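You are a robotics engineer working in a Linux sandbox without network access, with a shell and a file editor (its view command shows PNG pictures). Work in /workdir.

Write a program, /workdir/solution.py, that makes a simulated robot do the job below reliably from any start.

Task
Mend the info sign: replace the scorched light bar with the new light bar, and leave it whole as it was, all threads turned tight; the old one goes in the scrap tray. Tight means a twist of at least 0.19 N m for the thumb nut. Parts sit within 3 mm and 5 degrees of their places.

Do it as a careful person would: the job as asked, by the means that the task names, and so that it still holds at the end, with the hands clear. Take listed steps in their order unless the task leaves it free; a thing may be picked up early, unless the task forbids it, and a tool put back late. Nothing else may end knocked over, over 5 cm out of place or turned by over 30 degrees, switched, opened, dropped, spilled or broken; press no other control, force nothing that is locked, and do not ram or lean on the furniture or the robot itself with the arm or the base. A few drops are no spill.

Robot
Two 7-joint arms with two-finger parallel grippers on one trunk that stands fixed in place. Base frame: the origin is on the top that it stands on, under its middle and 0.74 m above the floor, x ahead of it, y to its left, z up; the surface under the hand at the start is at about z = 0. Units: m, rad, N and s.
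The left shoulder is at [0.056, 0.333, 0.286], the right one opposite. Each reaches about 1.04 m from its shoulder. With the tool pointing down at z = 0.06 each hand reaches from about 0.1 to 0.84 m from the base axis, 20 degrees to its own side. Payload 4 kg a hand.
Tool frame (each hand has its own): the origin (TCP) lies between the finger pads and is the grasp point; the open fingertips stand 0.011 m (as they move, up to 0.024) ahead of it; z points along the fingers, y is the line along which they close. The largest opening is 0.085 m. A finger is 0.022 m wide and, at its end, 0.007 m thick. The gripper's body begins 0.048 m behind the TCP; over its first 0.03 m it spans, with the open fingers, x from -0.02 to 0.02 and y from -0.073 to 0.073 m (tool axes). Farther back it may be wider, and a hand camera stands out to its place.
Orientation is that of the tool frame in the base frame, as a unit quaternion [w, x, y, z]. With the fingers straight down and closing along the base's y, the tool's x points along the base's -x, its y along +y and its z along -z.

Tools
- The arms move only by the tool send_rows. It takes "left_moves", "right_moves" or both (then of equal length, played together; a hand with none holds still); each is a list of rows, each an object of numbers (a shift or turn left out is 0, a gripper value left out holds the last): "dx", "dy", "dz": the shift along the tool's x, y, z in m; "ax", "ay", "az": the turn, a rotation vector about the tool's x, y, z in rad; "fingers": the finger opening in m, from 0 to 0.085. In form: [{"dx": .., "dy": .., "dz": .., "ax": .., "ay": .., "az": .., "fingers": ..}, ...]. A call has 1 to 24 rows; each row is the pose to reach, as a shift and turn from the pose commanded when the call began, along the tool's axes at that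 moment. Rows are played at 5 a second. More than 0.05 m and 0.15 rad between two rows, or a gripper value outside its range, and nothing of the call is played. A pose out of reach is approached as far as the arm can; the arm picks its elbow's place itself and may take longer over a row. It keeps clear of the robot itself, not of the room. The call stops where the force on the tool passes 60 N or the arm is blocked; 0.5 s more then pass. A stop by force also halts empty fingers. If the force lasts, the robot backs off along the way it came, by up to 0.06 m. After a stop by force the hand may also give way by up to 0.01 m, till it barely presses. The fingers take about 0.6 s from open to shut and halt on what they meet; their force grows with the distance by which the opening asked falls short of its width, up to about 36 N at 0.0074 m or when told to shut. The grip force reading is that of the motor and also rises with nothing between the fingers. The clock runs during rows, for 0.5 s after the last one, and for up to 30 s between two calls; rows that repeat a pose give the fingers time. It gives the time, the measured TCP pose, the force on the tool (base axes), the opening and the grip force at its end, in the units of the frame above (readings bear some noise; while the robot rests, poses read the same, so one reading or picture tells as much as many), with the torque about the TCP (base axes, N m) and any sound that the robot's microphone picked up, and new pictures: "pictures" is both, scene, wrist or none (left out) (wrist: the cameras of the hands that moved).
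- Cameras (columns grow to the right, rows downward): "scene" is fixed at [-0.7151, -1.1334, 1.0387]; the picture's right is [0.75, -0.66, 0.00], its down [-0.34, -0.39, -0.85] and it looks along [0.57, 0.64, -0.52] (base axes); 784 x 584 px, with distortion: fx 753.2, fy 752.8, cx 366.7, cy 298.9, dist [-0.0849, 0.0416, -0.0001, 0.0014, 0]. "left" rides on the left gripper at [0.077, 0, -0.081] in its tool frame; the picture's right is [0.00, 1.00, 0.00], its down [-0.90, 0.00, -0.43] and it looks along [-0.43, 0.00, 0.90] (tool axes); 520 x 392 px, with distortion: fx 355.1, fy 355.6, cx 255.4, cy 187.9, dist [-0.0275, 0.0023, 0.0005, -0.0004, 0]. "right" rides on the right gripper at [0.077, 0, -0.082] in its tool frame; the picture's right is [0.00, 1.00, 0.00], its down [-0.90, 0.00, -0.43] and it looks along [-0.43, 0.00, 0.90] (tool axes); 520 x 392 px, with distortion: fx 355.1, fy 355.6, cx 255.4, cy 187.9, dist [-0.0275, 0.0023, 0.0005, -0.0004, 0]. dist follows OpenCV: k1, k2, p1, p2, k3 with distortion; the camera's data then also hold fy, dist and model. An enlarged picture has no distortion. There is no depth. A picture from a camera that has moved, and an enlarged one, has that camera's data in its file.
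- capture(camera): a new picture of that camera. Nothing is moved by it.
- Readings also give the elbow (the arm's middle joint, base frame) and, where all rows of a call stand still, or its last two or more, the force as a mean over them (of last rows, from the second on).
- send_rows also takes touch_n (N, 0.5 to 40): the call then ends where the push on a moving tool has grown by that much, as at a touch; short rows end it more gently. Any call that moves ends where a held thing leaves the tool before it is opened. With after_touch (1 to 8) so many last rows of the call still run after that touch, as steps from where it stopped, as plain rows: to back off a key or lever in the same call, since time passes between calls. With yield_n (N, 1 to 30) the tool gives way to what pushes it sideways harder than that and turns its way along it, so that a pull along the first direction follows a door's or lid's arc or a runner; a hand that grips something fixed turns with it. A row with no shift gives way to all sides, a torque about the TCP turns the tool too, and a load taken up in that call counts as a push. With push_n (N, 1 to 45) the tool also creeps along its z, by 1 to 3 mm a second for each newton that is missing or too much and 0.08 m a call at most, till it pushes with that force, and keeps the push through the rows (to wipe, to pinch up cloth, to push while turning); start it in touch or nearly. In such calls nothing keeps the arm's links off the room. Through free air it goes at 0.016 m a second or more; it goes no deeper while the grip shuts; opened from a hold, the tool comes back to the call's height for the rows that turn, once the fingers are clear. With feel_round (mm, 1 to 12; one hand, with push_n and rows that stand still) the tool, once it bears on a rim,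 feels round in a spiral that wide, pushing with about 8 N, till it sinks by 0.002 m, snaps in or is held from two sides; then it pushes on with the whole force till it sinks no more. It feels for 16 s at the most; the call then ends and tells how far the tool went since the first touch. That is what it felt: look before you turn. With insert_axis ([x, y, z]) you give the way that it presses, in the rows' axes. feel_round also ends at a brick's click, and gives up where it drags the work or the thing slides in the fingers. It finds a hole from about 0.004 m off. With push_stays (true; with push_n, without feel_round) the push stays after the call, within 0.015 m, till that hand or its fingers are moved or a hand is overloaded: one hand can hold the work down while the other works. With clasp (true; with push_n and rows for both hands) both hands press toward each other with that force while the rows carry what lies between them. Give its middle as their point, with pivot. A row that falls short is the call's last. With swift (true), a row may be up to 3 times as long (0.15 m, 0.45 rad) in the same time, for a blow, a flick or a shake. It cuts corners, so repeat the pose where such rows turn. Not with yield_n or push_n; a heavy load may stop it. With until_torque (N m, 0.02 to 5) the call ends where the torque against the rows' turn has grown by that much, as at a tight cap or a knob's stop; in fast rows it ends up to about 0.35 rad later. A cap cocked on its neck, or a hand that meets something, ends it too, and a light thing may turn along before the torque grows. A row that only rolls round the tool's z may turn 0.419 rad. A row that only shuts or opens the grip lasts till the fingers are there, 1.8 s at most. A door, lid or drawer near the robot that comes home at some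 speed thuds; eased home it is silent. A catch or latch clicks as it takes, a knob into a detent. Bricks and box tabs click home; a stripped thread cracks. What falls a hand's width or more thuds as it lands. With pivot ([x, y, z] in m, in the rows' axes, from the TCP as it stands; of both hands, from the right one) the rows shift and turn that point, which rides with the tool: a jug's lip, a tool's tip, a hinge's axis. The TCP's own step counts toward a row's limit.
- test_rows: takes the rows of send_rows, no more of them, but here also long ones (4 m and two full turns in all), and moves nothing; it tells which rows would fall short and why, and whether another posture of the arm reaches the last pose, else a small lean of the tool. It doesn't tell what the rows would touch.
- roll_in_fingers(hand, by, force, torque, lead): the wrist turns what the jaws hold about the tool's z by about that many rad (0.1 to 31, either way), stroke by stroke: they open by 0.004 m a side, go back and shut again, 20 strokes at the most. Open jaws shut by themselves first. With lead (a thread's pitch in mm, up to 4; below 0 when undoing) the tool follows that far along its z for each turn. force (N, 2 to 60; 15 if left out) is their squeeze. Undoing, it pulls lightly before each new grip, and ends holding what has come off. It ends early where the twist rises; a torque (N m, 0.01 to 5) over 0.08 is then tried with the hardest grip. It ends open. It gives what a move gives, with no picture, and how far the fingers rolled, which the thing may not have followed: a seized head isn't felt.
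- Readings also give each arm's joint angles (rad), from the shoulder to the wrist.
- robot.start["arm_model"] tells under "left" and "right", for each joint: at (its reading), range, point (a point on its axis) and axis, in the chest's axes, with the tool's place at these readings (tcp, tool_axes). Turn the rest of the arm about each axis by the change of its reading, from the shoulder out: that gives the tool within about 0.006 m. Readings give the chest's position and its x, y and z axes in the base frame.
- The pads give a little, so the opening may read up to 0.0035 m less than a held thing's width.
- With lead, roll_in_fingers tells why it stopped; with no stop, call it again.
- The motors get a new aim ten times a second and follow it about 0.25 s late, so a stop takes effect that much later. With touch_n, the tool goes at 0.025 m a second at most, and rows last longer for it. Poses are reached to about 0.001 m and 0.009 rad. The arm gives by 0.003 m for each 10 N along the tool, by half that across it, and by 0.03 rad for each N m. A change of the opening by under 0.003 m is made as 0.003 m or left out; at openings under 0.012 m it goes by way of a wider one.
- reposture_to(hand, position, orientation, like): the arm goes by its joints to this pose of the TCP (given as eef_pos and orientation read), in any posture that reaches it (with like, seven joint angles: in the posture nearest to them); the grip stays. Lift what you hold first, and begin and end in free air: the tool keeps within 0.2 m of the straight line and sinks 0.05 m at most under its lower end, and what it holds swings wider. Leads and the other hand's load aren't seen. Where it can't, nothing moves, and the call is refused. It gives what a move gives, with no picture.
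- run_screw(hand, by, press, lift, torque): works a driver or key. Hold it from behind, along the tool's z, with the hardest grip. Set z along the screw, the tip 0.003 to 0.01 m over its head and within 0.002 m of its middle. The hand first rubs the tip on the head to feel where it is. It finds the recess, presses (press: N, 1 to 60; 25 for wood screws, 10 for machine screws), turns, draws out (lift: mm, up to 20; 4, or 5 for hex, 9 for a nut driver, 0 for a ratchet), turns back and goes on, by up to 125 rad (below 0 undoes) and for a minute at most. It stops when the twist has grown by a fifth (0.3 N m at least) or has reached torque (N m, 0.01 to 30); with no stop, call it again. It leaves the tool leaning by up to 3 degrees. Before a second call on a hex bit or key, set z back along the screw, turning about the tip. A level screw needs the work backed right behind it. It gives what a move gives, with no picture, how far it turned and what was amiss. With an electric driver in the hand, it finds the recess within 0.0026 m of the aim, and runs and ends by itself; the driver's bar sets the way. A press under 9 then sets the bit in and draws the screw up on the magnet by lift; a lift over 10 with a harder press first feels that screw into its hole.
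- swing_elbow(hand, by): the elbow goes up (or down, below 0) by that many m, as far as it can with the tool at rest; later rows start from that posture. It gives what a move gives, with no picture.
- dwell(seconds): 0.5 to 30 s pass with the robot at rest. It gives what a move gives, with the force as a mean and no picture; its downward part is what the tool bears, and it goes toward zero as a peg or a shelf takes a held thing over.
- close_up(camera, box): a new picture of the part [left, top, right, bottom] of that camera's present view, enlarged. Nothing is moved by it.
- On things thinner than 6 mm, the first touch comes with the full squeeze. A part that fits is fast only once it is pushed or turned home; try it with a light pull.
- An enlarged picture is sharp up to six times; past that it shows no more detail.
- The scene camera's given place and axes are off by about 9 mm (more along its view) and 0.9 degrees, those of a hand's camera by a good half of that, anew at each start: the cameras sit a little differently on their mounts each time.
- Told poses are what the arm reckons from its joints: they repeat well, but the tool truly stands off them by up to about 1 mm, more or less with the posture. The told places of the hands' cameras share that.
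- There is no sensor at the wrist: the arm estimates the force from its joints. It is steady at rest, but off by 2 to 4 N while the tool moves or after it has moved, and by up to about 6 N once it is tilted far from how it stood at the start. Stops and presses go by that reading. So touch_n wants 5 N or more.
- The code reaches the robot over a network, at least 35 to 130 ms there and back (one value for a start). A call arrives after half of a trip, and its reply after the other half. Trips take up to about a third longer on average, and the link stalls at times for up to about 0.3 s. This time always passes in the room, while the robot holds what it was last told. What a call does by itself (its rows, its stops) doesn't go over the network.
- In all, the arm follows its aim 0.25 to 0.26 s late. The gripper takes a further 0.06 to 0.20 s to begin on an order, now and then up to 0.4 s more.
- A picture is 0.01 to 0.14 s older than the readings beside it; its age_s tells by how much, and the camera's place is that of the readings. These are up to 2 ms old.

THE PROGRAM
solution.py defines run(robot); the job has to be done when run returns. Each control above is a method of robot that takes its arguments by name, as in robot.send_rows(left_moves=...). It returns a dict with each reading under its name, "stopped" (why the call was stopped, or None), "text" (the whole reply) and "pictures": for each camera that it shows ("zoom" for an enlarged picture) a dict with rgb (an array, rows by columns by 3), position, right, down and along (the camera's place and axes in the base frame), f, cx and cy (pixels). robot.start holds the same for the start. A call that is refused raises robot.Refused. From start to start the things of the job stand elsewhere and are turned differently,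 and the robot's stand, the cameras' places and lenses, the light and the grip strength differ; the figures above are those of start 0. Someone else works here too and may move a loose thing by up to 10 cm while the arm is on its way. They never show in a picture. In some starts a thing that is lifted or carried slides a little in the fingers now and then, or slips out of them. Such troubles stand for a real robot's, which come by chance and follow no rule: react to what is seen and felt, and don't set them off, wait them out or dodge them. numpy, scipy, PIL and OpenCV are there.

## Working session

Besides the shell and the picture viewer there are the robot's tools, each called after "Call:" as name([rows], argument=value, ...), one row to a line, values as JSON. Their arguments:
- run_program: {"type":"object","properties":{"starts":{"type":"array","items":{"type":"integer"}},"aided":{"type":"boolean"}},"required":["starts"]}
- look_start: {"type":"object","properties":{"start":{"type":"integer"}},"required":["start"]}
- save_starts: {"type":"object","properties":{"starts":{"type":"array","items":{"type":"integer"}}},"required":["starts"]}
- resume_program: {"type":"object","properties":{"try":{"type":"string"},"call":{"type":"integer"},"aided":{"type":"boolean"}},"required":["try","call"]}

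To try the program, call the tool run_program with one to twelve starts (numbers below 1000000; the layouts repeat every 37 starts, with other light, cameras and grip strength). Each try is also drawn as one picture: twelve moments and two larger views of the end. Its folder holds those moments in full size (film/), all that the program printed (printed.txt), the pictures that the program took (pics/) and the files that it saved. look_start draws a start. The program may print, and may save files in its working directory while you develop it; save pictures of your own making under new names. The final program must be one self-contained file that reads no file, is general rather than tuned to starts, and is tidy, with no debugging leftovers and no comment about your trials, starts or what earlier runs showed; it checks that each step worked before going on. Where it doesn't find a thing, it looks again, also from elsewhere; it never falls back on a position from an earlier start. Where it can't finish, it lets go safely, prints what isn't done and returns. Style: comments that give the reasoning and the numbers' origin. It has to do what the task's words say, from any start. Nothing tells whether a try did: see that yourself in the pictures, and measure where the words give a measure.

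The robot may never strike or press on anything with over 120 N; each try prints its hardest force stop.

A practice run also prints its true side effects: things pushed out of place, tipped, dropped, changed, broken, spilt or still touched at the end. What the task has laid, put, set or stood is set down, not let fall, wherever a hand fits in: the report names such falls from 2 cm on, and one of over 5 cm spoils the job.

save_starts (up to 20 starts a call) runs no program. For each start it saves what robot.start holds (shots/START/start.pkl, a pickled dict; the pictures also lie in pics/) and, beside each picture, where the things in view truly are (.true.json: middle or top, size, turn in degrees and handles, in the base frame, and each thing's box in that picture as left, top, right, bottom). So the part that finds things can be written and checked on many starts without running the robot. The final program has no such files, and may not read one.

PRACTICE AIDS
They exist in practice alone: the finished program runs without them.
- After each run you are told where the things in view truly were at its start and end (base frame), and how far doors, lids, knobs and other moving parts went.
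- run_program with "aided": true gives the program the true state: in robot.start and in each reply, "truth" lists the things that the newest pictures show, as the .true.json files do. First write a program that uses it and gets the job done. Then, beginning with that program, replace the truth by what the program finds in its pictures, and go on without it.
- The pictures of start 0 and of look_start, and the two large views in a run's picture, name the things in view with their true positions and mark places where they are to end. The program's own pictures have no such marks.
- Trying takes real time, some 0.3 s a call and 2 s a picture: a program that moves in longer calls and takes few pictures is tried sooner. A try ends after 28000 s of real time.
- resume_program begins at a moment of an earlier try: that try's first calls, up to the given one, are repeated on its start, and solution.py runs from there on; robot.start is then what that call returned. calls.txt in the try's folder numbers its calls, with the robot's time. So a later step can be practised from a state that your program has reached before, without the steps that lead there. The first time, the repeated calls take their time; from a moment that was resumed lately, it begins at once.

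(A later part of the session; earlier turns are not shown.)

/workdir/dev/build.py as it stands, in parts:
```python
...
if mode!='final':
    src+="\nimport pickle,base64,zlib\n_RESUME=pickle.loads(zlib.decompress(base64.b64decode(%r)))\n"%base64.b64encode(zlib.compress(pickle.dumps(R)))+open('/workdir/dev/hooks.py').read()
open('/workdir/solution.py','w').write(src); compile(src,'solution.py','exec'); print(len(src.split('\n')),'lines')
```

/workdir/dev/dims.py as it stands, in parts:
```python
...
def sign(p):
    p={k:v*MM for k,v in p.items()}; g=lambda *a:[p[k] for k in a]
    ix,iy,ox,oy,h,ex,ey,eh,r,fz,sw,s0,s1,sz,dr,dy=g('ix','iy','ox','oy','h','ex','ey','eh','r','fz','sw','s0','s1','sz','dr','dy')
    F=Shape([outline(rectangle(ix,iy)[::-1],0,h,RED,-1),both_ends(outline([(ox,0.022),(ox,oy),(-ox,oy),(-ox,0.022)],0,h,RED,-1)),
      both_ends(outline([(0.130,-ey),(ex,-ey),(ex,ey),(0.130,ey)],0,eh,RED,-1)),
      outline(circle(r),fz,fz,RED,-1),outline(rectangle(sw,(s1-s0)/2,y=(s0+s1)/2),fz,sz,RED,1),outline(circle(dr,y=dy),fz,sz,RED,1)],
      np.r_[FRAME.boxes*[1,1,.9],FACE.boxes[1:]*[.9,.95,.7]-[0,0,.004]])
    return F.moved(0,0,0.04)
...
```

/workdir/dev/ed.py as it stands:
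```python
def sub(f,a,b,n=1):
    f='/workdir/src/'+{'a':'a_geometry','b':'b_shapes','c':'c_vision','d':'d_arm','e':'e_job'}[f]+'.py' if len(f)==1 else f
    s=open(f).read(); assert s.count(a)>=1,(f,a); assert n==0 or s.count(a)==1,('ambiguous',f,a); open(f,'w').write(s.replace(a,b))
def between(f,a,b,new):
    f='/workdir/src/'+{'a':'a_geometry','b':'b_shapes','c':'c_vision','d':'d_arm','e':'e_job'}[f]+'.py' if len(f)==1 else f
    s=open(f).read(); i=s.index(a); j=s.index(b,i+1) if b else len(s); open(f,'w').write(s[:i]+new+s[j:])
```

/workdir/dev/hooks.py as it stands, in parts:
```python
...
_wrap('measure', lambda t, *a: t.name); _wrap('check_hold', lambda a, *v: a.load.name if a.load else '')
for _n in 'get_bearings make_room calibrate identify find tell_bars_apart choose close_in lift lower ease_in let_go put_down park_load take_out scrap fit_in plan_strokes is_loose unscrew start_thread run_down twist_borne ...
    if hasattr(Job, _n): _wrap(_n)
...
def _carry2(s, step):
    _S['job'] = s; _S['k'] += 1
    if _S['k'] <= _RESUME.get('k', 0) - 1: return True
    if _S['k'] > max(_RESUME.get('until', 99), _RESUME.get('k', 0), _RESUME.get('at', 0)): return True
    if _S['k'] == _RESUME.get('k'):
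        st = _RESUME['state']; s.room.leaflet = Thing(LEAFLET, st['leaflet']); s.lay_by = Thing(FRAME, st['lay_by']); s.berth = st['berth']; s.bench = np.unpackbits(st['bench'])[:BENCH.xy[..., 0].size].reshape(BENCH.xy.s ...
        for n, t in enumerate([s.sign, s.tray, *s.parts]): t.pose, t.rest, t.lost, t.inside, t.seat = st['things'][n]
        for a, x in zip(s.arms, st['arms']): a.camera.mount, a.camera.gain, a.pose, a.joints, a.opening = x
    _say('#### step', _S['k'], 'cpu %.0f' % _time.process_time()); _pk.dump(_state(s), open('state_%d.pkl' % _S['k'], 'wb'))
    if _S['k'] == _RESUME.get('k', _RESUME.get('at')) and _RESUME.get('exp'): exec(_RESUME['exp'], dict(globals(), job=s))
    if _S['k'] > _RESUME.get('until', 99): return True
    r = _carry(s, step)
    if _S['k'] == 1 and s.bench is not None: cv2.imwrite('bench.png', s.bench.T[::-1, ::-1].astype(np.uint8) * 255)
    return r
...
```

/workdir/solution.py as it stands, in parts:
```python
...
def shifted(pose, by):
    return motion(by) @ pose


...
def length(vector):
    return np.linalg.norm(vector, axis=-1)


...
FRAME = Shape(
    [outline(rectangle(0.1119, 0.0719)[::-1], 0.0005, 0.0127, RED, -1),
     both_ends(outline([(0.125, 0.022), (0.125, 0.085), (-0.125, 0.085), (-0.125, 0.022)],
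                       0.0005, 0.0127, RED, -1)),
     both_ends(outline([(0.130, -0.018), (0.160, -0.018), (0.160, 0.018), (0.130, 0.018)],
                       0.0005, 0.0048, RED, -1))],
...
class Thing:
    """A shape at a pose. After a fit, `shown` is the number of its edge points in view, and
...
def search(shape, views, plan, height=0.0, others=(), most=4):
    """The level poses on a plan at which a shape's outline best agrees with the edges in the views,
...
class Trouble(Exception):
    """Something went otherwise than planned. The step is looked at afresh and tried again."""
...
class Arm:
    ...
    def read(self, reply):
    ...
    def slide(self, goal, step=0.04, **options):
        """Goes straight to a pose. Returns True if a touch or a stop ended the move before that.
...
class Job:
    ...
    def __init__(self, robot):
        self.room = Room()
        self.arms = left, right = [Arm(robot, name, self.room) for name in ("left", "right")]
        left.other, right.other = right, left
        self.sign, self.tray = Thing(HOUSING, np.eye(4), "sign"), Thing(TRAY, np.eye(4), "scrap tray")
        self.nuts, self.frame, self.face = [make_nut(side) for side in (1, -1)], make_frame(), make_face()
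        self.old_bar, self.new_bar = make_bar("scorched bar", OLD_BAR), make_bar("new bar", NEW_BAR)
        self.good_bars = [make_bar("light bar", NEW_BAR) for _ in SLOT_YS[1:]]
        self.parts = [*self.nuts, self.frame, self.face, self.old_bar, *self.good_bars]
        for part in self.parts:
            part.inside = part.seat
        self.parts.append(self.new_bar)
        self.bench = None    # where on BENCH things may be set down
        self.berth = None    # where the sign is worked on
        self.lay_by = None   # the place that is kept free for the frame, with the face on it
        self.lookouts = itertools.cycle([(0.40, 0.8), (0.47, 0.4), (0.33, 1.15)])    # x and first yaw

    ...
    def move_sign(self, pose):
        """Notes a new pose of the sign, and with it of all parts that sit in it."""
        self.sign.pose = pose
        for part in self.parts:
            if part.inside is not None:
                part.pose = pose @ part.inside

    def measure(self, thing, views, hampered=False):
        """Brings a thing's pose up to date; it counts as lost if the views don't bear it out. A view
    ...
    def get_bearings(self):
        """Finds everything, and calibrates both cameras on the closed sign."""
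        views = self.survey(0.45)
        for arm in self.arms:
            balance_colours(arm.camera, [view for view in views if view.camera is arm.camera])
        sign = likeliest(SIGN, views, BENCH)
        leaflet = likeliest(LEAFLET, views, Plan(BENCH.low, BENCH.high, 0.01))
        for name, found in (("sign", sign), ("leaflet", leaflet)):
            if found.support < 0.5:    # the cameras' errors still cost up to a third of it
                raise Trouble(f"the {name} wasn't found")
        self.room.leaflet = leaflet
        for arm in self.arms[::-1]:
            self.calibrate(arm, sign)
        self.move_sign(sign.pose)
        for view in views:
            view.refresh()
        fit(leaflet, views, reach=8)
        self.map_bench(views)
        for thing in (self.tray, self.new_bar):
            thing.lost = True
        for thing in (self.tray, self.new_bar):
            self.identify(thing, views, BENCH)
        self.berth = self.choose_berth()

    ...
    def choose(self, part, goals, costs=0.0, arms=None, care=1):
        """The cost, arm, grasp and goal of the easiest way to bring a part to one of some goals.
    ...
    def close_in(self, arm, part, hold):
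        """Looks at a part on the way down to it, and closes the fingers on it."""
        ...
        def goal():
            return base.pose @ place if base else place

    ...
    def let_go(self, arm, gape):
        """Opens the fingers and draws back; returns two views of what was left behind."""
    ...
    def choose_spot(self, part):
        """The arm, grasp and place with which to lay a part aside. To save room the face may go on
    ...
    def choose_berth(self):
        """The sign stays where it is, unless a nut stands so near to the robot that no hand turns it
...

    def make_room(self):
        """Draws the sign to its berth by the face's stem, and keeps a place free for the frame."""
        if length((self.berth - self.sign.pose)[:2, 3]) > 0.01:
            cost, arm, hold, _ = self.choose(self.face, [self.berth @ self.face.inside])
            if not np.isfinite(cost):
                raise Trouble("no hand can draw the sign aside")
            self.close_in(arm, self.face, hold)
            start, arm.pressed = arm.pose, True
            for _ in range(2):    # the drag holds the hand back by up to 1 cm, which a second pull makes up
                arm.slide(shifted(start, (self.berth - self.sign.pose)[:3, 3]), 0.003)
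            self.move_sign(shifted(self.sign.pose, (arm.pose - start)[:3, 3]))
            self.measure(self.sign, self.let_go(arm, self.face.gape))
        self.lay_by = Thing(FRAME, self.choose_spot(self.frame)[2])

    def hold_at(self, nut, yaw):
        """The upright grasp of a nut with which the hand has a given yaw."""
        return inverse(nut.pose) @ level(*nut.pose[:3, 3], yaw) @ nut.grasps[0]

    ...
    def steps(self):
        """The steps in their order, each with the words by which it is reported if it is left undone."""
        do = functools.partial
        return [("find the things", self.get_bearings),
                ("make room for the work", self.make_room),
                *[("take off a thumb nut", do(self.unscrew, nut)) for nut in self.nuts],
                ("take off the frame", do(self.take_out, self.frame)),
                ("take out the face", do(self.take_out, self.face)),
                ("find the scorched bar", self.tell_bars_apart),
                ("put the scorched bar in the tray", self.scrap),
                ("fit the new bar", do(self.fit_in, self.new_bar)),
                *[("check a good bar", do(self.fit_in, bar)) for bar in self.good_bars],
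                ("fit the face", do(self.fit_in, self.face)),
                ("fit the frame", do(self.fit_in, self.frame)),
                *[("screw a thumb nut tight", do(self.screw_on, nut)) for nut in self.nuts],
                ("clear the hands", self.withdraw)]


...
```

```bash
cd /workdir && cat > /tmp/e7.py <<'EOF'
import sys; sys.path.insert(0,'/workdir/dev')
from ed import *
between('e','''    def make_room(self):''','''    def hold_at(self, nut, yaw):''','''    def draw_sign(self, goal, slack):
        """Draws the closed sign over the bench by the face's stem, until it is near enough to a goal."""
        def way():
            return (goal - self.sign.pose)[:3, 3] * (1, 1, 0)

        if length(way()) < slack:
            return
        cost, arm, hold, _ = self.choose(self.face, [shifted(self.face.pose, way())])
        if not np.isfinite(cost):
            raise Trouble("no hand can draw the sign along")
        self.close_in(arm, self.face, hold)
        start, end, arm.pressed = arm.pose, shifted(arm.pose, way()), True
        for _ in range(4):    # the drag holds the hand back by up to 1 cm, which further pulls make up
            if length((end - arm.pose)[:2, 3]) > 0.0015:
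                arm.slide(end, 0.003)
        self.move_sign(shifted(self.sign.pose, (arm.pose - start)[:3, 3]))
        self.measure(self.sign, self.let_go(arm, self.face.gape))
        if length(way()) > slack:
            raise Trouble("the sign hasn't followed the hand")

    def make_room(self):
        """Brings the sign to its berth, and keeps a place free for the frame."""
        self.draw_sign(self.berth, 0.01)
        self.lay_by = Thing(FRAME, self.choose_spot(self.frame)[2])

    def put_sign_back(self):
        """Undoes what the work has shifted the sign by. A longer way was someone else's doing."""
        if length((self.home - self.sign.pose)[:2, 3]) < 0.05:
            self.draw_sign(self.home, 0.004)

''')
sub('e','''        self.berth = None    # where the sign is worked on
''','''        self.home = None     # where the sign stood at first
        self.berth = None    # where it is worked on
''')
sub('e','''        self.berth = self.choose_berth()''','''        self.home, self.berth = self.sign.pose, self.choose_berth()''')
sub('e','''                ("clear the hands", self.withdraw)]''','''                ("put the sign back where it stood", self.put_sign_back),
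                ("clear the hands", self.withdraw)]''')
sub('/workdir/dev/hooks.py','dredge find_sign','dredge find_sign draw_sign')
sub('/workdir/dev/hooks.py',"s.berth = st['berth'];","s.home = s.berth = st['berth'];")
EOF
python /tmp/e7.py && python dev/build.py final && python -m pyflakes solution.py 2>&1 | head; awk 'length>118' solution.py; cat dev/inside.py | head -30; cat dev/ends.py; python - <<'EOF'
# which layouts are drawn aside
import glob,re
L=set();A=set()
for f in glob.glob('/workdir/runs/0[5-7]*/log.txt'):
    t=open(f).read(); n=int(re.search(r'start(\d+)',f)[1])
    m=re.search(r'#### step 2 (.*?)#### step 3',t,re.S)
    if m:
        A.add(n%37)
        if 'close_in' in m[1]: L.add(n%37)
print(sorted(L),len(A))
EOF
```

```text
1987 lines
python3.13: No module named pyflakes
"inside.py RUNGLOB...: per run, the last picture that shows many diodes -> dev/m.jpg"
import sys,glob,numpy as np,cv2,os
def diodes(im):
    f=im.astype(np.float32); b,g,r=cv2.split(f); y=((np.minimum(r,g)-b)/(g+1)>0.42)&(g>90)
    n,lab,st,c=cv2.connectedComponentsWithStats(y.astype(np.uint8)); k=0
    for i in range(1,n):
        x,yy,w,h,a=st[i]
        if 20<a<900 and max(w,h)<2.2*min(w,h):
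            ring=f[max(yy-4,0):yy+h+4,max(x-4,0):x+w+4]; m=ring[...,0]>0.75*ring[...,1]
            k+= m.mean()>0.35 and np.median(ring[...,0][m])>120
    return k
T=[]
for d in sorted(sum((glob.glob('/workdir/runs/'+g) for g in sys.argv[1:]),[])):
    fs=sorted(glob.glob(d+'/pics/*_left.png')+glob.glob(d+'/pics/*_right.png'),key=lambda f:int(os.path.basename(f).split('_')[0]))
    cs=[diodes(cv2.imread(f)) for f in fs]; good=[i for i,c in enumerate(cs) if c>=max(cs)-3]
    f=fs[good[-1]]; im=cv2.resize(cv2.imread(f),(312,235),interpolation=cv2.INTER_AREA)
    cv2.putText(im,'%s #%s'%(d.split('start')[-1],os.path.basename(f).split('_')[0]),(4,228),0,.55,(0,0,255),2); T.append(im)
while len(T)%6: T.append(0*T[0])
cv2.imwrite('/workdir/dev/m.jpg',np.vstack([np.hstack(T[i:i+6]) for i in range(0,len(T),6)]),[1,88])
"ends.py RUNGLOB: per run, the last pictures of each nut and the open sign with its new bar -> dev/m.jpg"
import sys,glob,json,re,numpy as np,cv2,os
rows=[]
for d in sorted(glob.glob('/workdir/runs/'+sys.argv[1])):
    fs=sorted(glob.glob(d+'/pics/*_left.png')+glob.glob(d+'/pics/*_right.png'),key=lambda f:int(os.path.basename(f).split('_')[0]))
    ns=[int(os.path.basename(f).split('_')[0]) for f in fs]
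    ends=[i-1 for i in range(1,len(ns)) if ns[i]-ns[i-1]>38]   # picture before a long spell of strokes
    after=[i+2 for i in ends][-2:]
    ims=[cv2.imread(f) for f in fs]
    # the open sign: most yellow diode pixels
    def yel(im):
        h=cv2.cvtColor(im,cv2.COLOR_BGR2HSV); m=((h[...,0]>20)&(h[...,0]<35)&(h[...,1]>70)&(h[...,2]>150)).astype(np.uint8)
        n,_,st,_=cv2.connectedComponentsWithStats(m); return int(((st[1:,4]>25)&(st[1:,4]<500)).sum())
    lo=ends[1] if len(ends)>3 else 0
    k=max(range(lo,ends[-2]),key=lambda i:(min(yel(ims[i]),24),i))
    row=[]
    for i in [k]+after:
        im=cv2.resize(ims[min(i,len(ims)-1)],(300,226),interpolation=cv2.INTER_AREA); cv2.putText(im,'%s #%d'%(d.split('start')[-1],ns[min(i,len(ns)-1)]),(4,16),0,.55,(0,0,255),2); row.append(im)
    rows.append(np.hstack(row))
if len(rows)%2: rows.append(0*rows[0])
cv2.imwrite('/workdir/dev/m.jpg',np.vstack([np.hstack(rows[i:i+2]) for i in range(0,len(rows),2)]),[1,88])
[5, 6] 36
```

Call:
run_program(starts=[256,257,258,259,260,261,262,263,264,265,266,267])

```text
start 256: the program ran to its end; ended at 1003 s after 462 calls; force stops 0; side effects: none; picture: runs/073_start256/film.png
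truly, at the start (base frame, m): sign housing middle [0.306, 0.13, 0.027], turned -154.0 degrees; new light bar middle [0.155, -0.21, 0.008], turned 88.0 degrees; sign face middle [0.306, 0.13, 0.047], turned -154.0 degrees; sign frame middle [0.306, 0.13, 0.047], turned -154.0 degrees; thumb nut middle [0.437, 0.193, 0.053], turned -154.0 degrees; thumb nut middle [0.176, 0.066, 0.053], turned -154.0 degrees; scrap top [0.399, -0.252, 0.004], turned -69.0 degrees; scrap tray middle [0.399, -0.252, 0.014], turned -69.0 degrees; repair leaflet middle [0.7, 0.093, 0.133], turned -99.0 degrees
truly, at the end (base frame, m): sign housing middle [0.304, 0.13, 0.027], turned -154.0 degrees; sign face middle [0.303, 0.129, 0.047], turned -154.0 degrees; sign frame middle [0.304, 0.13, 0.047], turned -153.0 degrees; thumb nut middle [0.433, 0.194, 0.053], turned -64.0 degrees; scorched light bar middle [0.399, -0.251, 0.012], turned 111.0 degrees; scrap top [0.399, -0.252, 0.004], turned -69.0 degrees
A thumb nut is tight: it bore 0.64 N m.
A thumb nut is tight: it bore 0.66 N m.
The sign is mended.

start 257: the program ran to its end; ended at 1011 s after 487 calls; force stops 0; side effects: none; picture: runs/073_start257/film.png
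truly, at the start (base frame, m): sign housing middle [0.264, 0.072, 0.027], turned -39.0 degrees; new light bar middle [0.234, -0.272, 0.008], turned -86.0 degrees; sign face middle [0.264, 0.072, 0.047], turned -39.0 degrees; sign frame middle [0.264, 0.072, 0.047], turned -39.0 degrees; thumb nut middle [0.15, 0.162, 0.053], turned -39.0 degrees; thumb nut middle [0.377, -0.019, 0.053], turned -39.0 degrees; scrap top [0.413, -0.336, 0.004], turned 49.0 degrees; scrap tray middle [0.413, -0.336, 0.014], turned 49.0 degrees; repair leaflet middle [0.661, 0.095, 0.133], turned -84.0 degrees
truly, at the end (base frame, m): sign housing middle [0.263, 0.073, 0.027], turned -39.0 degrees; sign face middle [0.263, 0.072, 0.047], turned -39.0 degrees; sign frame middle [0.264, 0.072, 0.047], turned -39.0 degrees; thumb nut middle [0.15, 0.164, 0.053], turned -6.0 degrees; thumb nut middle [0.376, -0.019, 0.053], turned 84.0 degrees; scorched light bar middle [0.414, -0.336, 0.012], turned -131.0 degrees; scrap top [0.413, -0.336, 0.004], turned 49.0 degrees
A thumb nut is tight: it bore 0.56 N m.
A thumb nut is tight: it bore 0.47 N m.
The sign is mended.

start 258: the program ran to its end; ended at 1073 s after 500 calls; force stops 0; side effects: none; picture: runs/073_start258/film.png
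truly, at the start (base frame, m): sign housing middle [0.31, 0.27, 0.027], turned -121.0 degrees; new light bar middle [0.204, -0.228, 0.008], turned 177.0 degrees; sign face middle [0.31, 0.27, 0.047], turned -121.0 degrees; sign frame middle [0.31, 0.27, 0.047], turned -121.0 degrees; thumb nut middle [0.385, 0.394, 0.053], turned -121.0 degrees; thumb nut middle [0.235, 0.146, 0.053], turned -121.0 degrees; scrap top [0.359, -0.067, 0.004], turned -36.0 degrees; scrap tray middle [0.359, -0.067, 0.014], turned -36.0 degrees; repair leaflet middle [0.706, 0.112, 0.133], turned -88.0 degrees
truly, at the end (base frame, m): sign housing middle [0.309, 0.268, 0.027], turned -122.0 degrees; sign face middle [0.309, 0.269, 0.047], turned -122.0 degrees; sign frame middle [0.309, 0.269, 0.047], turned -122.0 degrees; thumb nut middle [0.385, 0.391, 0.053], turned 89.0 degrees; scorched light bar middle [0.36, -0.066, 0.012], turned 143.0 degrees
Setback: the thumb nut slipped out of the fingers.
A thumb nut is tight: it bore 0.56 N m.
A thumb nut is tight: it bore 0.58 N m.
The sign is mended.

start 259: the program ran to its end; ended at 1050 s after 506 calls; force stops 0; side effects: none; picture: runs/073_start259/film.png
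truly, at the start (base frame, m): sign housing middle [0.325, 0.187, 0.027], turned -32.0 degrees; new light bar middle [0.279, -0.077, 0.008], turned -74.0 degrees; sign face middle [0.325, 0.187, 0.047], turned -32.0 degrees; sign frame middle [0.325, 0.187, 0.047], turned -32.0 degrees; thumb nut middle [0.202, 0.265, 0.053], turned -32.0 degrees; thumb nut middle [0.447, 0.109, 0.053], turned -32.0 degrees; scrap top [0.348, -0.393, 0.004], turned 7.0 degrees; repair leaflet middle [0.66, -0.216, 0.133], turned -104.0 degrees; scrap tray middle [0.348, -0.393, 0.014], turned 7.0 degrees
truly, at the end (base frame, m): sign housing middle [0.325, 0.186, 0.027], turned -33.0 degrees; sign face middle [0.326, 0.186, 0.047], turned -33.0 degrees; sign frame middle [0.326, 0.186, 0.047], turned -33.0 degrees; thumb nut middle [0.448, 0.108, 0.053], turned 103.0 degrees; scorched light bar middle [0.348, -0.392, 0.012], turned -173.0 degrees; scrap top [0.348, -0.393, 0.004], turned 7.0 degrees
Setback: the frame slipped out of the fingers.
A thumb nut is tight: it bore 0.52 N m.
A thumb nut is tight: it bore 0.61 N m.
The sign is mended.

start 260: the program ran to its end; ended at 1091 s after 493 calls; force stops 0; side effects: none; picture: runs/073_start260/film.png
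truly, at the start (base frame, m): sign housing middle [0.369, 0.125, 0.027], turned -85.0 degrees; new light bar middle [0.122, -0.199, 0.008], turned 11.0 degrees; sign face middle [0.369, 0.125, 0.047], turned -85.0 degrees; sign frame middle [0.369, 0.125, 0.047], turned -85.0 degrees; thumb nut middle [0.355, 0.269, 0.053], turned -85.0 degrees; thumb nut middle [0.382, -0.019, 0.053], turned -85.0 degrees; scrap top [0.407, -0.222, 0.004], turned 108.0 degrees; repair leaflet middle [0.674, 0.01, 0.133], turned -76.0 degrees; scrap tray middle [0.407, -0.222, 0.014], turned 108.0 degrees
truly, at the end (base frame, m): sign housing middle [0.369, 0.124, 0.027], turned -85.0 degrees; sign face middle [0.369, 0.125, 0.047], turned -85.0 degrees; sign frame middle [0.368, 0.125, 0.047], turned -85.0 degrees; thumb nut middle [0.355, 0.269, 0.053], turned -87.0 degrees; thumb nut middle [0.382, -0.02, 0.053], turned 78.0 degrees; scorched light bar middle [0.408, -0.222, 0.012], turned -72.0 degrees; scrap top [0.407, -0.222, 0.004], turned 108.0 degrees
Setback: the thumb nut slipped out of the fingers.
Setback: the frame slipped out of the fingers.
A thumb nut is tight: it bore 0.41 N m.
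A thumb nut is tight: it bore 0.58 N m.
The sign is mended.

start 261: the program ran to its end; ended at 1021 s after 471 calls; force stops 0; side effects: none; picture: runs/073_start261/film.png
truly, at the start (base frame, m): sign housing middle [0.34, 0.006, 0.027], turned -83.0 degrees; new light bar middle [0.095, -0.218, 0.008], turned 13.0 degrees; sign face middle [0.34, 0.006, 0.047], turned -83.0 degrees; sign frame middle [0.34, 0.006, 0.047], turned -83.0 degrees; thumb nut middle [0.322, 0.15, 0.053], turned -83.0 degrees; thumb nut middle [0.357, -0.138, 0.053], turned -83.0 degrees; scrap top [0.253, -0.471, 0.004], turned 15.0 degrees; repair leaflet middle [0.607, -0.051, 0.133], turned -84.0 degrees; scrap tray middle [0.253, -0.471, 0.014], turned 15.0 degrees
truly, at the end (base frame, m): sign housing middle [0.339, 0.005, 0.027], turned -83.0 degrees; sign face middle [0.338, 0.006, 0.047], turned -83.0 degrees; sign frame middle [0.338, 0.005, 0.047], turned -83.0 degrees; thumb nut middle [0.321, 0.149, 0.053], turned -108.0 degrees; thumb nut middle [0.356, -0.139, 0.053], turned -97.0 degrees; scorched light bar middle [0.255, -0.47, 0.012], turned -165.0 degrees; scrap top [0.253, -0.471, 0.004], turned 15.0 degrees
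A thumb nut is tight: it bore 0.57 N m.
A thumb nut is tight: it bore 0.56 N m.
The sign is mended.

start 262: the program ran to its end; ended at 943 s after 454 calls; force stops 0; side effects: none; picture: runs/073_start262/film.png
truly, at the start (base frame, m): sign housing middle [0.337, 0.112, 0.027], turned -97.0 degrees; new light bar middle [0.171, -0.212, 0.008], turned -157.0 degrees; sign face middle [0.337, 0.112, 0.047], turned -97.0 degrees; sign frame middle [0.337, 0.112, 0.047], turned -97.0 degrees; thumb nut middle [0.353, 0.257, 0.053], turned -97.0 degrees; thumb nut middle [0.32, -0.032, 0.053], turned -97.0 degrees; scrap top [0.425, -0.32, 0.004], turned -114.0 degrees; scrap tray middle [0.425, -0.32, 0.014], turned -114.0 degrees; repair leaflet middle [0.713, 0.101, 0.133], turned -85.0 degrees
truly, at the end (base frame, m): sign housing middle [0.339, 0.112, 0.027], turned -96.0 degrees; sign face middle [0.339, 0.112, 0.047], turned -96.0 degrees; sign frame middle [0.338, 0.112, 0.047], turned -96.0 degrees; thumb nut middle [0.324, -0.032, 0.053], turned 85.0 degrees; scorched light bar middle [0.426, -0.32, 0.012], turned -114.0 degrees; scrap top [0.425, -0.32, 0.004], turned -114.0 degrees
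A thumb nut is tight: it bore 0.47 N m.
A thumb nut is tight: it bore 0.52 N m.
The sign is mended.

start 263: the program ran to its end; ended at 1401 s after 646 calls; force stops 0; side effects: none; picture: runs/073_start263/film.png
truly, at the start (base frame, m): sign housing middle [0.271, -0.049, 0.027], turned -111.0 degrees; new light bar middle [0.167, -0.421, 0.008], turned 78.0 degrees; sign face middle [0.271, -0.049, 0.047], turned -111.0 degrees; sign frame middle [0.271, -0.049, 0.047], turned -111.0 degrees; thumb nut middle [0.324, 0.086, 0.053], turned -111.0 degrees; thumb nut middle [0.218, -0.184, 0.053], turned -111.0 degrees; scrap top [0.384, -0.421, 0.004], turned -128.0 degrees; repair leaflet middle [0.667, -0.158, 0.133], turned -74.0 degrees; scrap tray middle [0.384, -0.421, 0.014], turned -128.0 degrees
truly, at the end (base frame, m): sign housing middle [0.272, -0.05, 0.027], turned -111.0 degrees; sign face middle [0.271, -0.05, 0.047], turned -112.0 degrees; sign frame middle [0.272, -0.05, 0.047], turned -112.0 degrees; thumb nut middle [0.324, 0.085, 0.053], turned 146.0 degrees; thumb nut middle [0.219, -0.185, 0.053], turned -74.0 degrees; scorched light bar middle [0.383, -0.421, 0.012], turned -128.0 degrees; scrap top [0.384, -0.421, 0.004], turned -128.0 degrees
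Setback: the new bar slipped out of the fingers.
A thumb nut is tight: it bore 0.59 N m.
A thumb nut is tight: it bore 0.56 N m.
The sign is mended.

start 264: the program ran to its end; ended at 1027 s after 499 calls; force stops 0; side effects: none; picture: runs/073_start264/film.png
truly, at the start (base frame, m): sign housing middle [0.305, 0.221, 0.027], turned -34.0 degrees; new light bar middle [0.113, -0.143, 0.008], turned 148.0 degrees; sign face middle [0.305, 0.221, 0.047], turned -34.0 degrees; sign frame middle [0.305, 0.221, 0.047], turned -34.0 degrees; thumb nut middle [0.185, 0.303, 0.053], turned -34.0 degrees; thumb nut middle [0.425, 0.14, 0.053], turned -34.0 degrees; scrap top [0.394, -0.181, 0.004], turned -172.0 degrees; scrap tray middle [0.394, -0.181, 0.014], turned -172.0 degrees; repair leaflet middle [0.684, 0.028, 0.133], turned -101.0 degrees
truly, at the end (base frame, m): sign housing middle [0.307, 0.221, 0.027], turned -34.0 degrees; sign face middle [0.306, 0.221, 0.047], turned -34.0 degrees; sign frame middle [0.307, 0.222, 0.047], turned -34.0 degrees; thumb nut middle [0.187, 0.303, 0.053], turned 2.0 degrees; thumb nut middle [0.427, 0.14, 0.053], turned 113.0 degrees; scorched light bar middle [0.395, -0.18, 0.012], turned 7.0 degrees; scrap top [0.394, -0.181, 0.004], turned -172.0 degrees
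A thumb nut is tight: it bore 0.49 N m.
A thumb nut is tight: it bore 0.60 N m.
The sign is mended.

start 265: the program ran to its end; ended at 1078 s after 516 calls; force stops 0; side effects: none; picture: runs/073_start265/film.png
truly, at the start (base frame, m): sign housing middle [0.245, -0.045, 0.027], turned -27.0 degrees; new light bar middle [0.333, -0.324, 0.008], turned 9.0 degrees; sign face middle [0.245, -0.045, 0.047], turned -27.0 degrees; sign frame middle [0.245, -0.045, 0.047], turned -27.0 degrees; thumb nut middle [0.116, 0.02, 0.053], turned -27.0 degrees; thumb nut middle [0.375, -0.11, 0.053], turned -27.0 degrees; scrap top [0.232, -0.548, 0.004], turned -13.0 degrees; repair leaflet middle [0.569, -0.245, 0.133], turned -89.0 degrees; scrap tray middle [0.232, -0.548, 0.014], turned -13.0 degrees
truly, at the end (base frame, m): sign housing middle [0.244, -0.045, 0.027], turned -26.0 degrees; sign face middle [0.243, -0.046, 0.047], turned -26.0 degrees; sign frame middle [0.245, -0.045, 0.047], turned -26.0 degrees; thumb nut middle [0.114, 0.018, 0.053], turned 5.0 degrees; thumb nut middle [0.374, -0.109, 0.053], turned 77.0 degrees; scorched light bar middle [0.233, -0.547, 0.012], turned -13.0 degrees; scrap top [0.232, -0.548, 0.004], turned -13.0 degrees
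Setback: the frame slipped out of the fingers.
A thumb nut is tight: it bore 0.47 N m.
A thumb nut is tight: it bore 0.58 N m.
The sign is mended.

start 266: the program ran to its end; ended at 1012 s after 490 calls; force stops 0; side effects: none; picture: runs/073_start266/film.png
truly, at the start (base frame, m): sign housing middle [0.301, 0.121, 0.027], turned -109.0 degrees; new light bar middle [0.113, -0.133, 0.008], turned 22.0 degrees; sign face middle [0.301, 0.121, 0.047], turned -109.0 degrees; sign frame middle [0.301, 0.121, 0.047], turned -109.0 degrees; thumb nut middle [0.347, 0.258, 0.053], turned -109.0 degrees; thumb nut middle [0.254, -0.017, 0.053], turned -109.0 degrees; scrap top [0.363, -0.221, 0.004], turned -23.0 degrees; repair leaflet middle [0.663, -0.12, 0.133], turned -92.0 degrees; scrap tray middle [0.363, -0.221, 0.014], turned -23.0 degrees
truly, at the end (base frame, m): sign housing middle [0.3, 0.12, 0.027], turned -109.0 degrees; sign face middle [0.3, 0.12, 0.047], turned -109.0 degrees; sign frame middle [0.3, 0.12, 0.047], turned -109.0 degrees; thumb nut middle [0.347, 0.257, 0.053], turned 24.0 degrees; thumb nut middle [0.252, -0.017, 0.053], turned -102.0 degrees; scorched light bar middle [0.363, -0.222, 0.012], turned 157.0 degrees
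A thumb nut is tight: it bore 0.59 N m.
Setback: the fingers didn't close on the thumb nut.
A thumb nut is tight: it bore 0.56 N m.
The sign is mended.

start 267: the program ran to its end; ended at 1105 s after 413 calls; force stops 0; side effects: none; picture: runs/073_start267/film.png
truly, at the start (base frame, m): sign housing middle [0.259, -0.134, 0.027], turned -87.0 degrees; new light bar middle [0.227, -0.647, 0.008], turned 66.0 degrees; sign face middle [0.259, -0.134, 0.047], turned -87.0 degrees; sign frame middle [0.259, -0.134, 0.047], turned -87.0 degrees; thumb nut middle [0.252, 0.011, 0.053], turned -87.0 degrees; thumb nut middle [0.267, -0.278, 0.053], turned -87.0 degrees; scrap top [0.35, -0.591, 0.004], turned -86.0 degrees; scrap tray middle [0.35, -0.591, 0.014], turned -86.0 degrees; repair leaflet middle [0.622, -0.246, 0.133], turned -72.0 degrees
truly, at the end (base frame, m): sign housing middle [0.26, -0.134, 0.027], turned -87.0 degrees; light bar middle [0.214, -0.136, 0.013], turned -87.0 degrees; new light bar middle [0.227, -0.647, 0.008], turned 66.0 degrees; light bar middle [0.306, -0.132, 0.013], turned -87.0 degrees; sign face middle [0.22, 0.193, 0.024], turned -151.0 degrees; sign frame middle [0.22, 0.192, 0.007], turned -150.0 degrees; thumb nut middle [0.321, 0.091, 0.008], turned -47.0 degrees; thumb nut middle [0.38, 0.091, 0.008], turned 101.0 degrees; scorched light bar middle [0.502, -0.21, 0.009], turned -72.0 degrees; scrap top [0.35, -0.591, 0.004], turned -86.0 degrees
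Setback: the scorched bar slipped out of the fingers.
Setback: no hand can bring the scorched bar to its place.
Setback: no hand can bring the scorched bar to its place.
Setback: no hand can bring the scorched bar to its place.
Setback: no hand can bring the scorched bar to its place.
Setback: no hand can bring the scorched bar to its place.
Setback: no hand can bring the scorched bar to its place.
Setback: no hand can bring the scorched bar to its place.
Not done: put the scorched bar in the tray; fit the new bar; check a good bar; check a good bar; fit the face; fit the frame; screw a thumb nut tight; screw a thumb nut tight; put the sign back where it stood; clear the hands.
```

```bash
cd /workdir && cp solution.py dev/final_073.py
```

```text
(no output)
```

View /workdir/runs/073_start267/film.png

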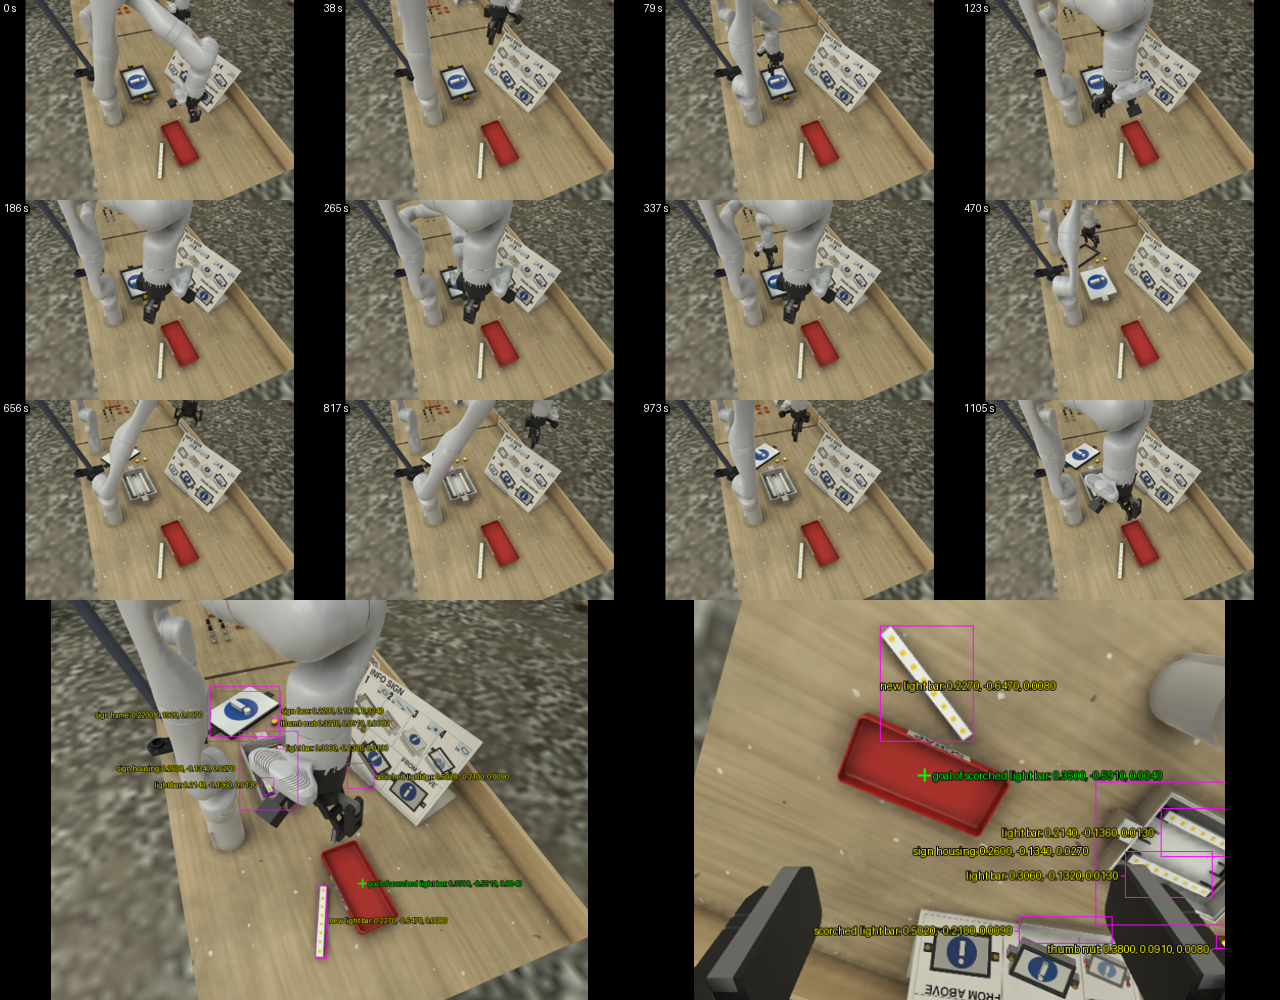

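```bash
cd /workdir && ls runs/073_start267 && cat dev/fin.py | head -40 && cat dev/mont.py && sed -n 185,290p runs/073_start267/calls.txt | awk '{printf "%s:%s:%s ",$1,$2,substr($4,1,4)}'
```

```text
calls.txt
film
film.png
pics
printed.txt
solution.py
"Views of a final-build run, with cameras calibrated again from its pictures."
from lib import *
import json,os,pickle
np.set_printoptions(precision=3,suppress=True,linewidth=200)
CAM=np.eye(4); CAM[:3,0]=(0,1,0); CAM[:3,1]=(-0.902,0,-0.432); CAM[:3,2]=(-0.432,0,0.902); CAM[:3,3]=(0.077,0,-0.0815)
class Run:
    def __init__(s,name):
        s.d='/workdir/runs/'+name; s.cams=dict(left=Camera(),right=Camera())
        s.files={int(os.path.basename(f).split('_')[0]):f for f in glob.glob(s.d+'/pics/*.png') if '/000_' not in f}
        s.ns=sorted(s.files); c=f'/tmp/fin_{name}.pkl'
        if os.path.exists(c):
            s.cams,pose=pickle.load(open(c,'rb')); s.sign=Thing(SIGN,pose); return
        views=[s.view(n) for n in s.ns[:8]]
        for cam in s.cams.values(): balance_colours(cam,[v for v in views if v.camera is cam])
        s.sign=likeliest(SIGN,views,BENCH); k=8
        for hand in ('right','left'):
            vs=[]
            while hand in os.path.basename(s.files[s.ns[k]]) and len(vs)<6: vs.append(s.view(s.ns[k])); k+=1
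            far=[v for v in vs if v.told[2,3]>0.33]
            fit(s.sign,far,reach=20,calibrate=True); s.sign.pose=relevel(s.sign.pose,0); fit(s.sign,vs,calibrate=True)
            print(hand,len(far),len(vs),s.sign.support)
        pickle.dump((s.cams,s.sign.pose),open(c,'wb'))
    def view(s,n,opening=0.085):
        f=s.files[n]; j=json.load(open(f[:-4]+'.json')); j['rgb']=cv2.imread(f)[:,:,::-1]
        T=np.eye(4); T[:3]=np.transpose([j[k] for k in ('right','down','along','position')])
        v=View(j,s.cams['left' if 'left' in os.path.basename(f) else 'right'],T@inverse(CAM),opening); v.n=n; return v
"mont.py RUN lo hi: montage of a run's hand pictures with numbers lo..hi -> dev/m.jpg"
import sys,glob,os,cv2,numpy as np
d='/workdir/runs/'+sys.argv[1]; lo,hi=int(sys.argv[2]),int(sys.argv[3])
fs=sorted(glob.glob(d+'/pics/*.png'),key=lambda f:int(os.path.basename(f).split('_')[0]))
T=[]
for f in fs:
    n=int(os.path.basename(f).split('_')[0])
    if lo<=n<=hi:
        im=cv2.resize(cv2.imread(f),(260,196),interpolation=cv2.INTER_AREA); cv2.putText(im,os.path.basename(f)[:-4],(4,16),0,.55,(0,0,255),2); T.append(im)
while len(T)%7: T.append(0*T[0])
cv2.imwrite('/workdir/dev/m.jpg',np.vstack([np.hstack(T[i:i+7]) for i in range(0,len(T),7)]),[1,88])
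185:489.2:send 186:489.3:capt 187:491.9:send 188:492.9:send 189:493.6:send 190:495.0:send 191:495.1:capt 192:496.1:send 193:496.2:capt 194:499.1:repo 195:499.2:capt 196:502.0:repo 197:504.7:repo 198:504.8:capt 199:507.7:repo 200:510.4:repo 201:510.5:capt 202:511.6:send 203:511.7:capt 204:513.1:send 205:515.1:send 206:516.3:send 207:517.5:send 208:518.5:send 209:520.9:repo 210:521.9:send 211:523.3:send 212:525.3:repo 213:527.4:repo 214:527.5:capt 215:532.2:repo 216:537.0:repo 217:537.1:capt 218:539.7:repo 219:539.8:capt 220:546.8:repo 221:546.9:capt 222:554.5:repo 223:554.6:capt 224:557.2:repo 225:557.3:capt 226:572.8:repo 227:572.9:capt 228:578.9:repo 229:579.0:capt 230:586.2:repo 231:586.3:capt 232:591.3:repo 233:596.3:repo 234:597.3:repo 235:597.4:capt 236:598.6:repo 237:601.6:repo 238:601.7:capt 239:606.1:repo 240:608.8:repo 241:612.5:repo 242:616.4:repo 243:616.7:capt 244:619.7:repo 245:622.6:repo 246:625.4:repo 247:627.8:repo 248:630.1:repo 249:630.2:capt 250:635.0:repo 251:635.1:capt 252:642.5:repo 253:642.5:capt 254:647.1:repo 255:651.5:repo 256:651.6:capt 257:655.8:repo 258:655.8:capt 259:670.2:repo 260:670.3:capt 261:675.3:repo 262:680.3:repo 263:681.3:repo 264:681.4:capt 265:682.8:repo 266:685.7:repo 267:685.8:capt 268:690.0:repo 269:692.7:repo 270:696.2:repo 271:699.7:repo 272:699.8:capt 273:703.7:repo 274:707.4:repo 275:709.8:repo 276:712.1:repo 277:712.2:capt 278:717.0:repo 279:717.1:capt 280:724.5:repo 281:724.6:capt 282:729.0:repo 283:733.5:repo 284:733.6:capt 285:737.7:repo 286:737.8:capt 287:751.8:repo 288:751.8:capt 289:756.9:repo 290:761.9:repo 
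```

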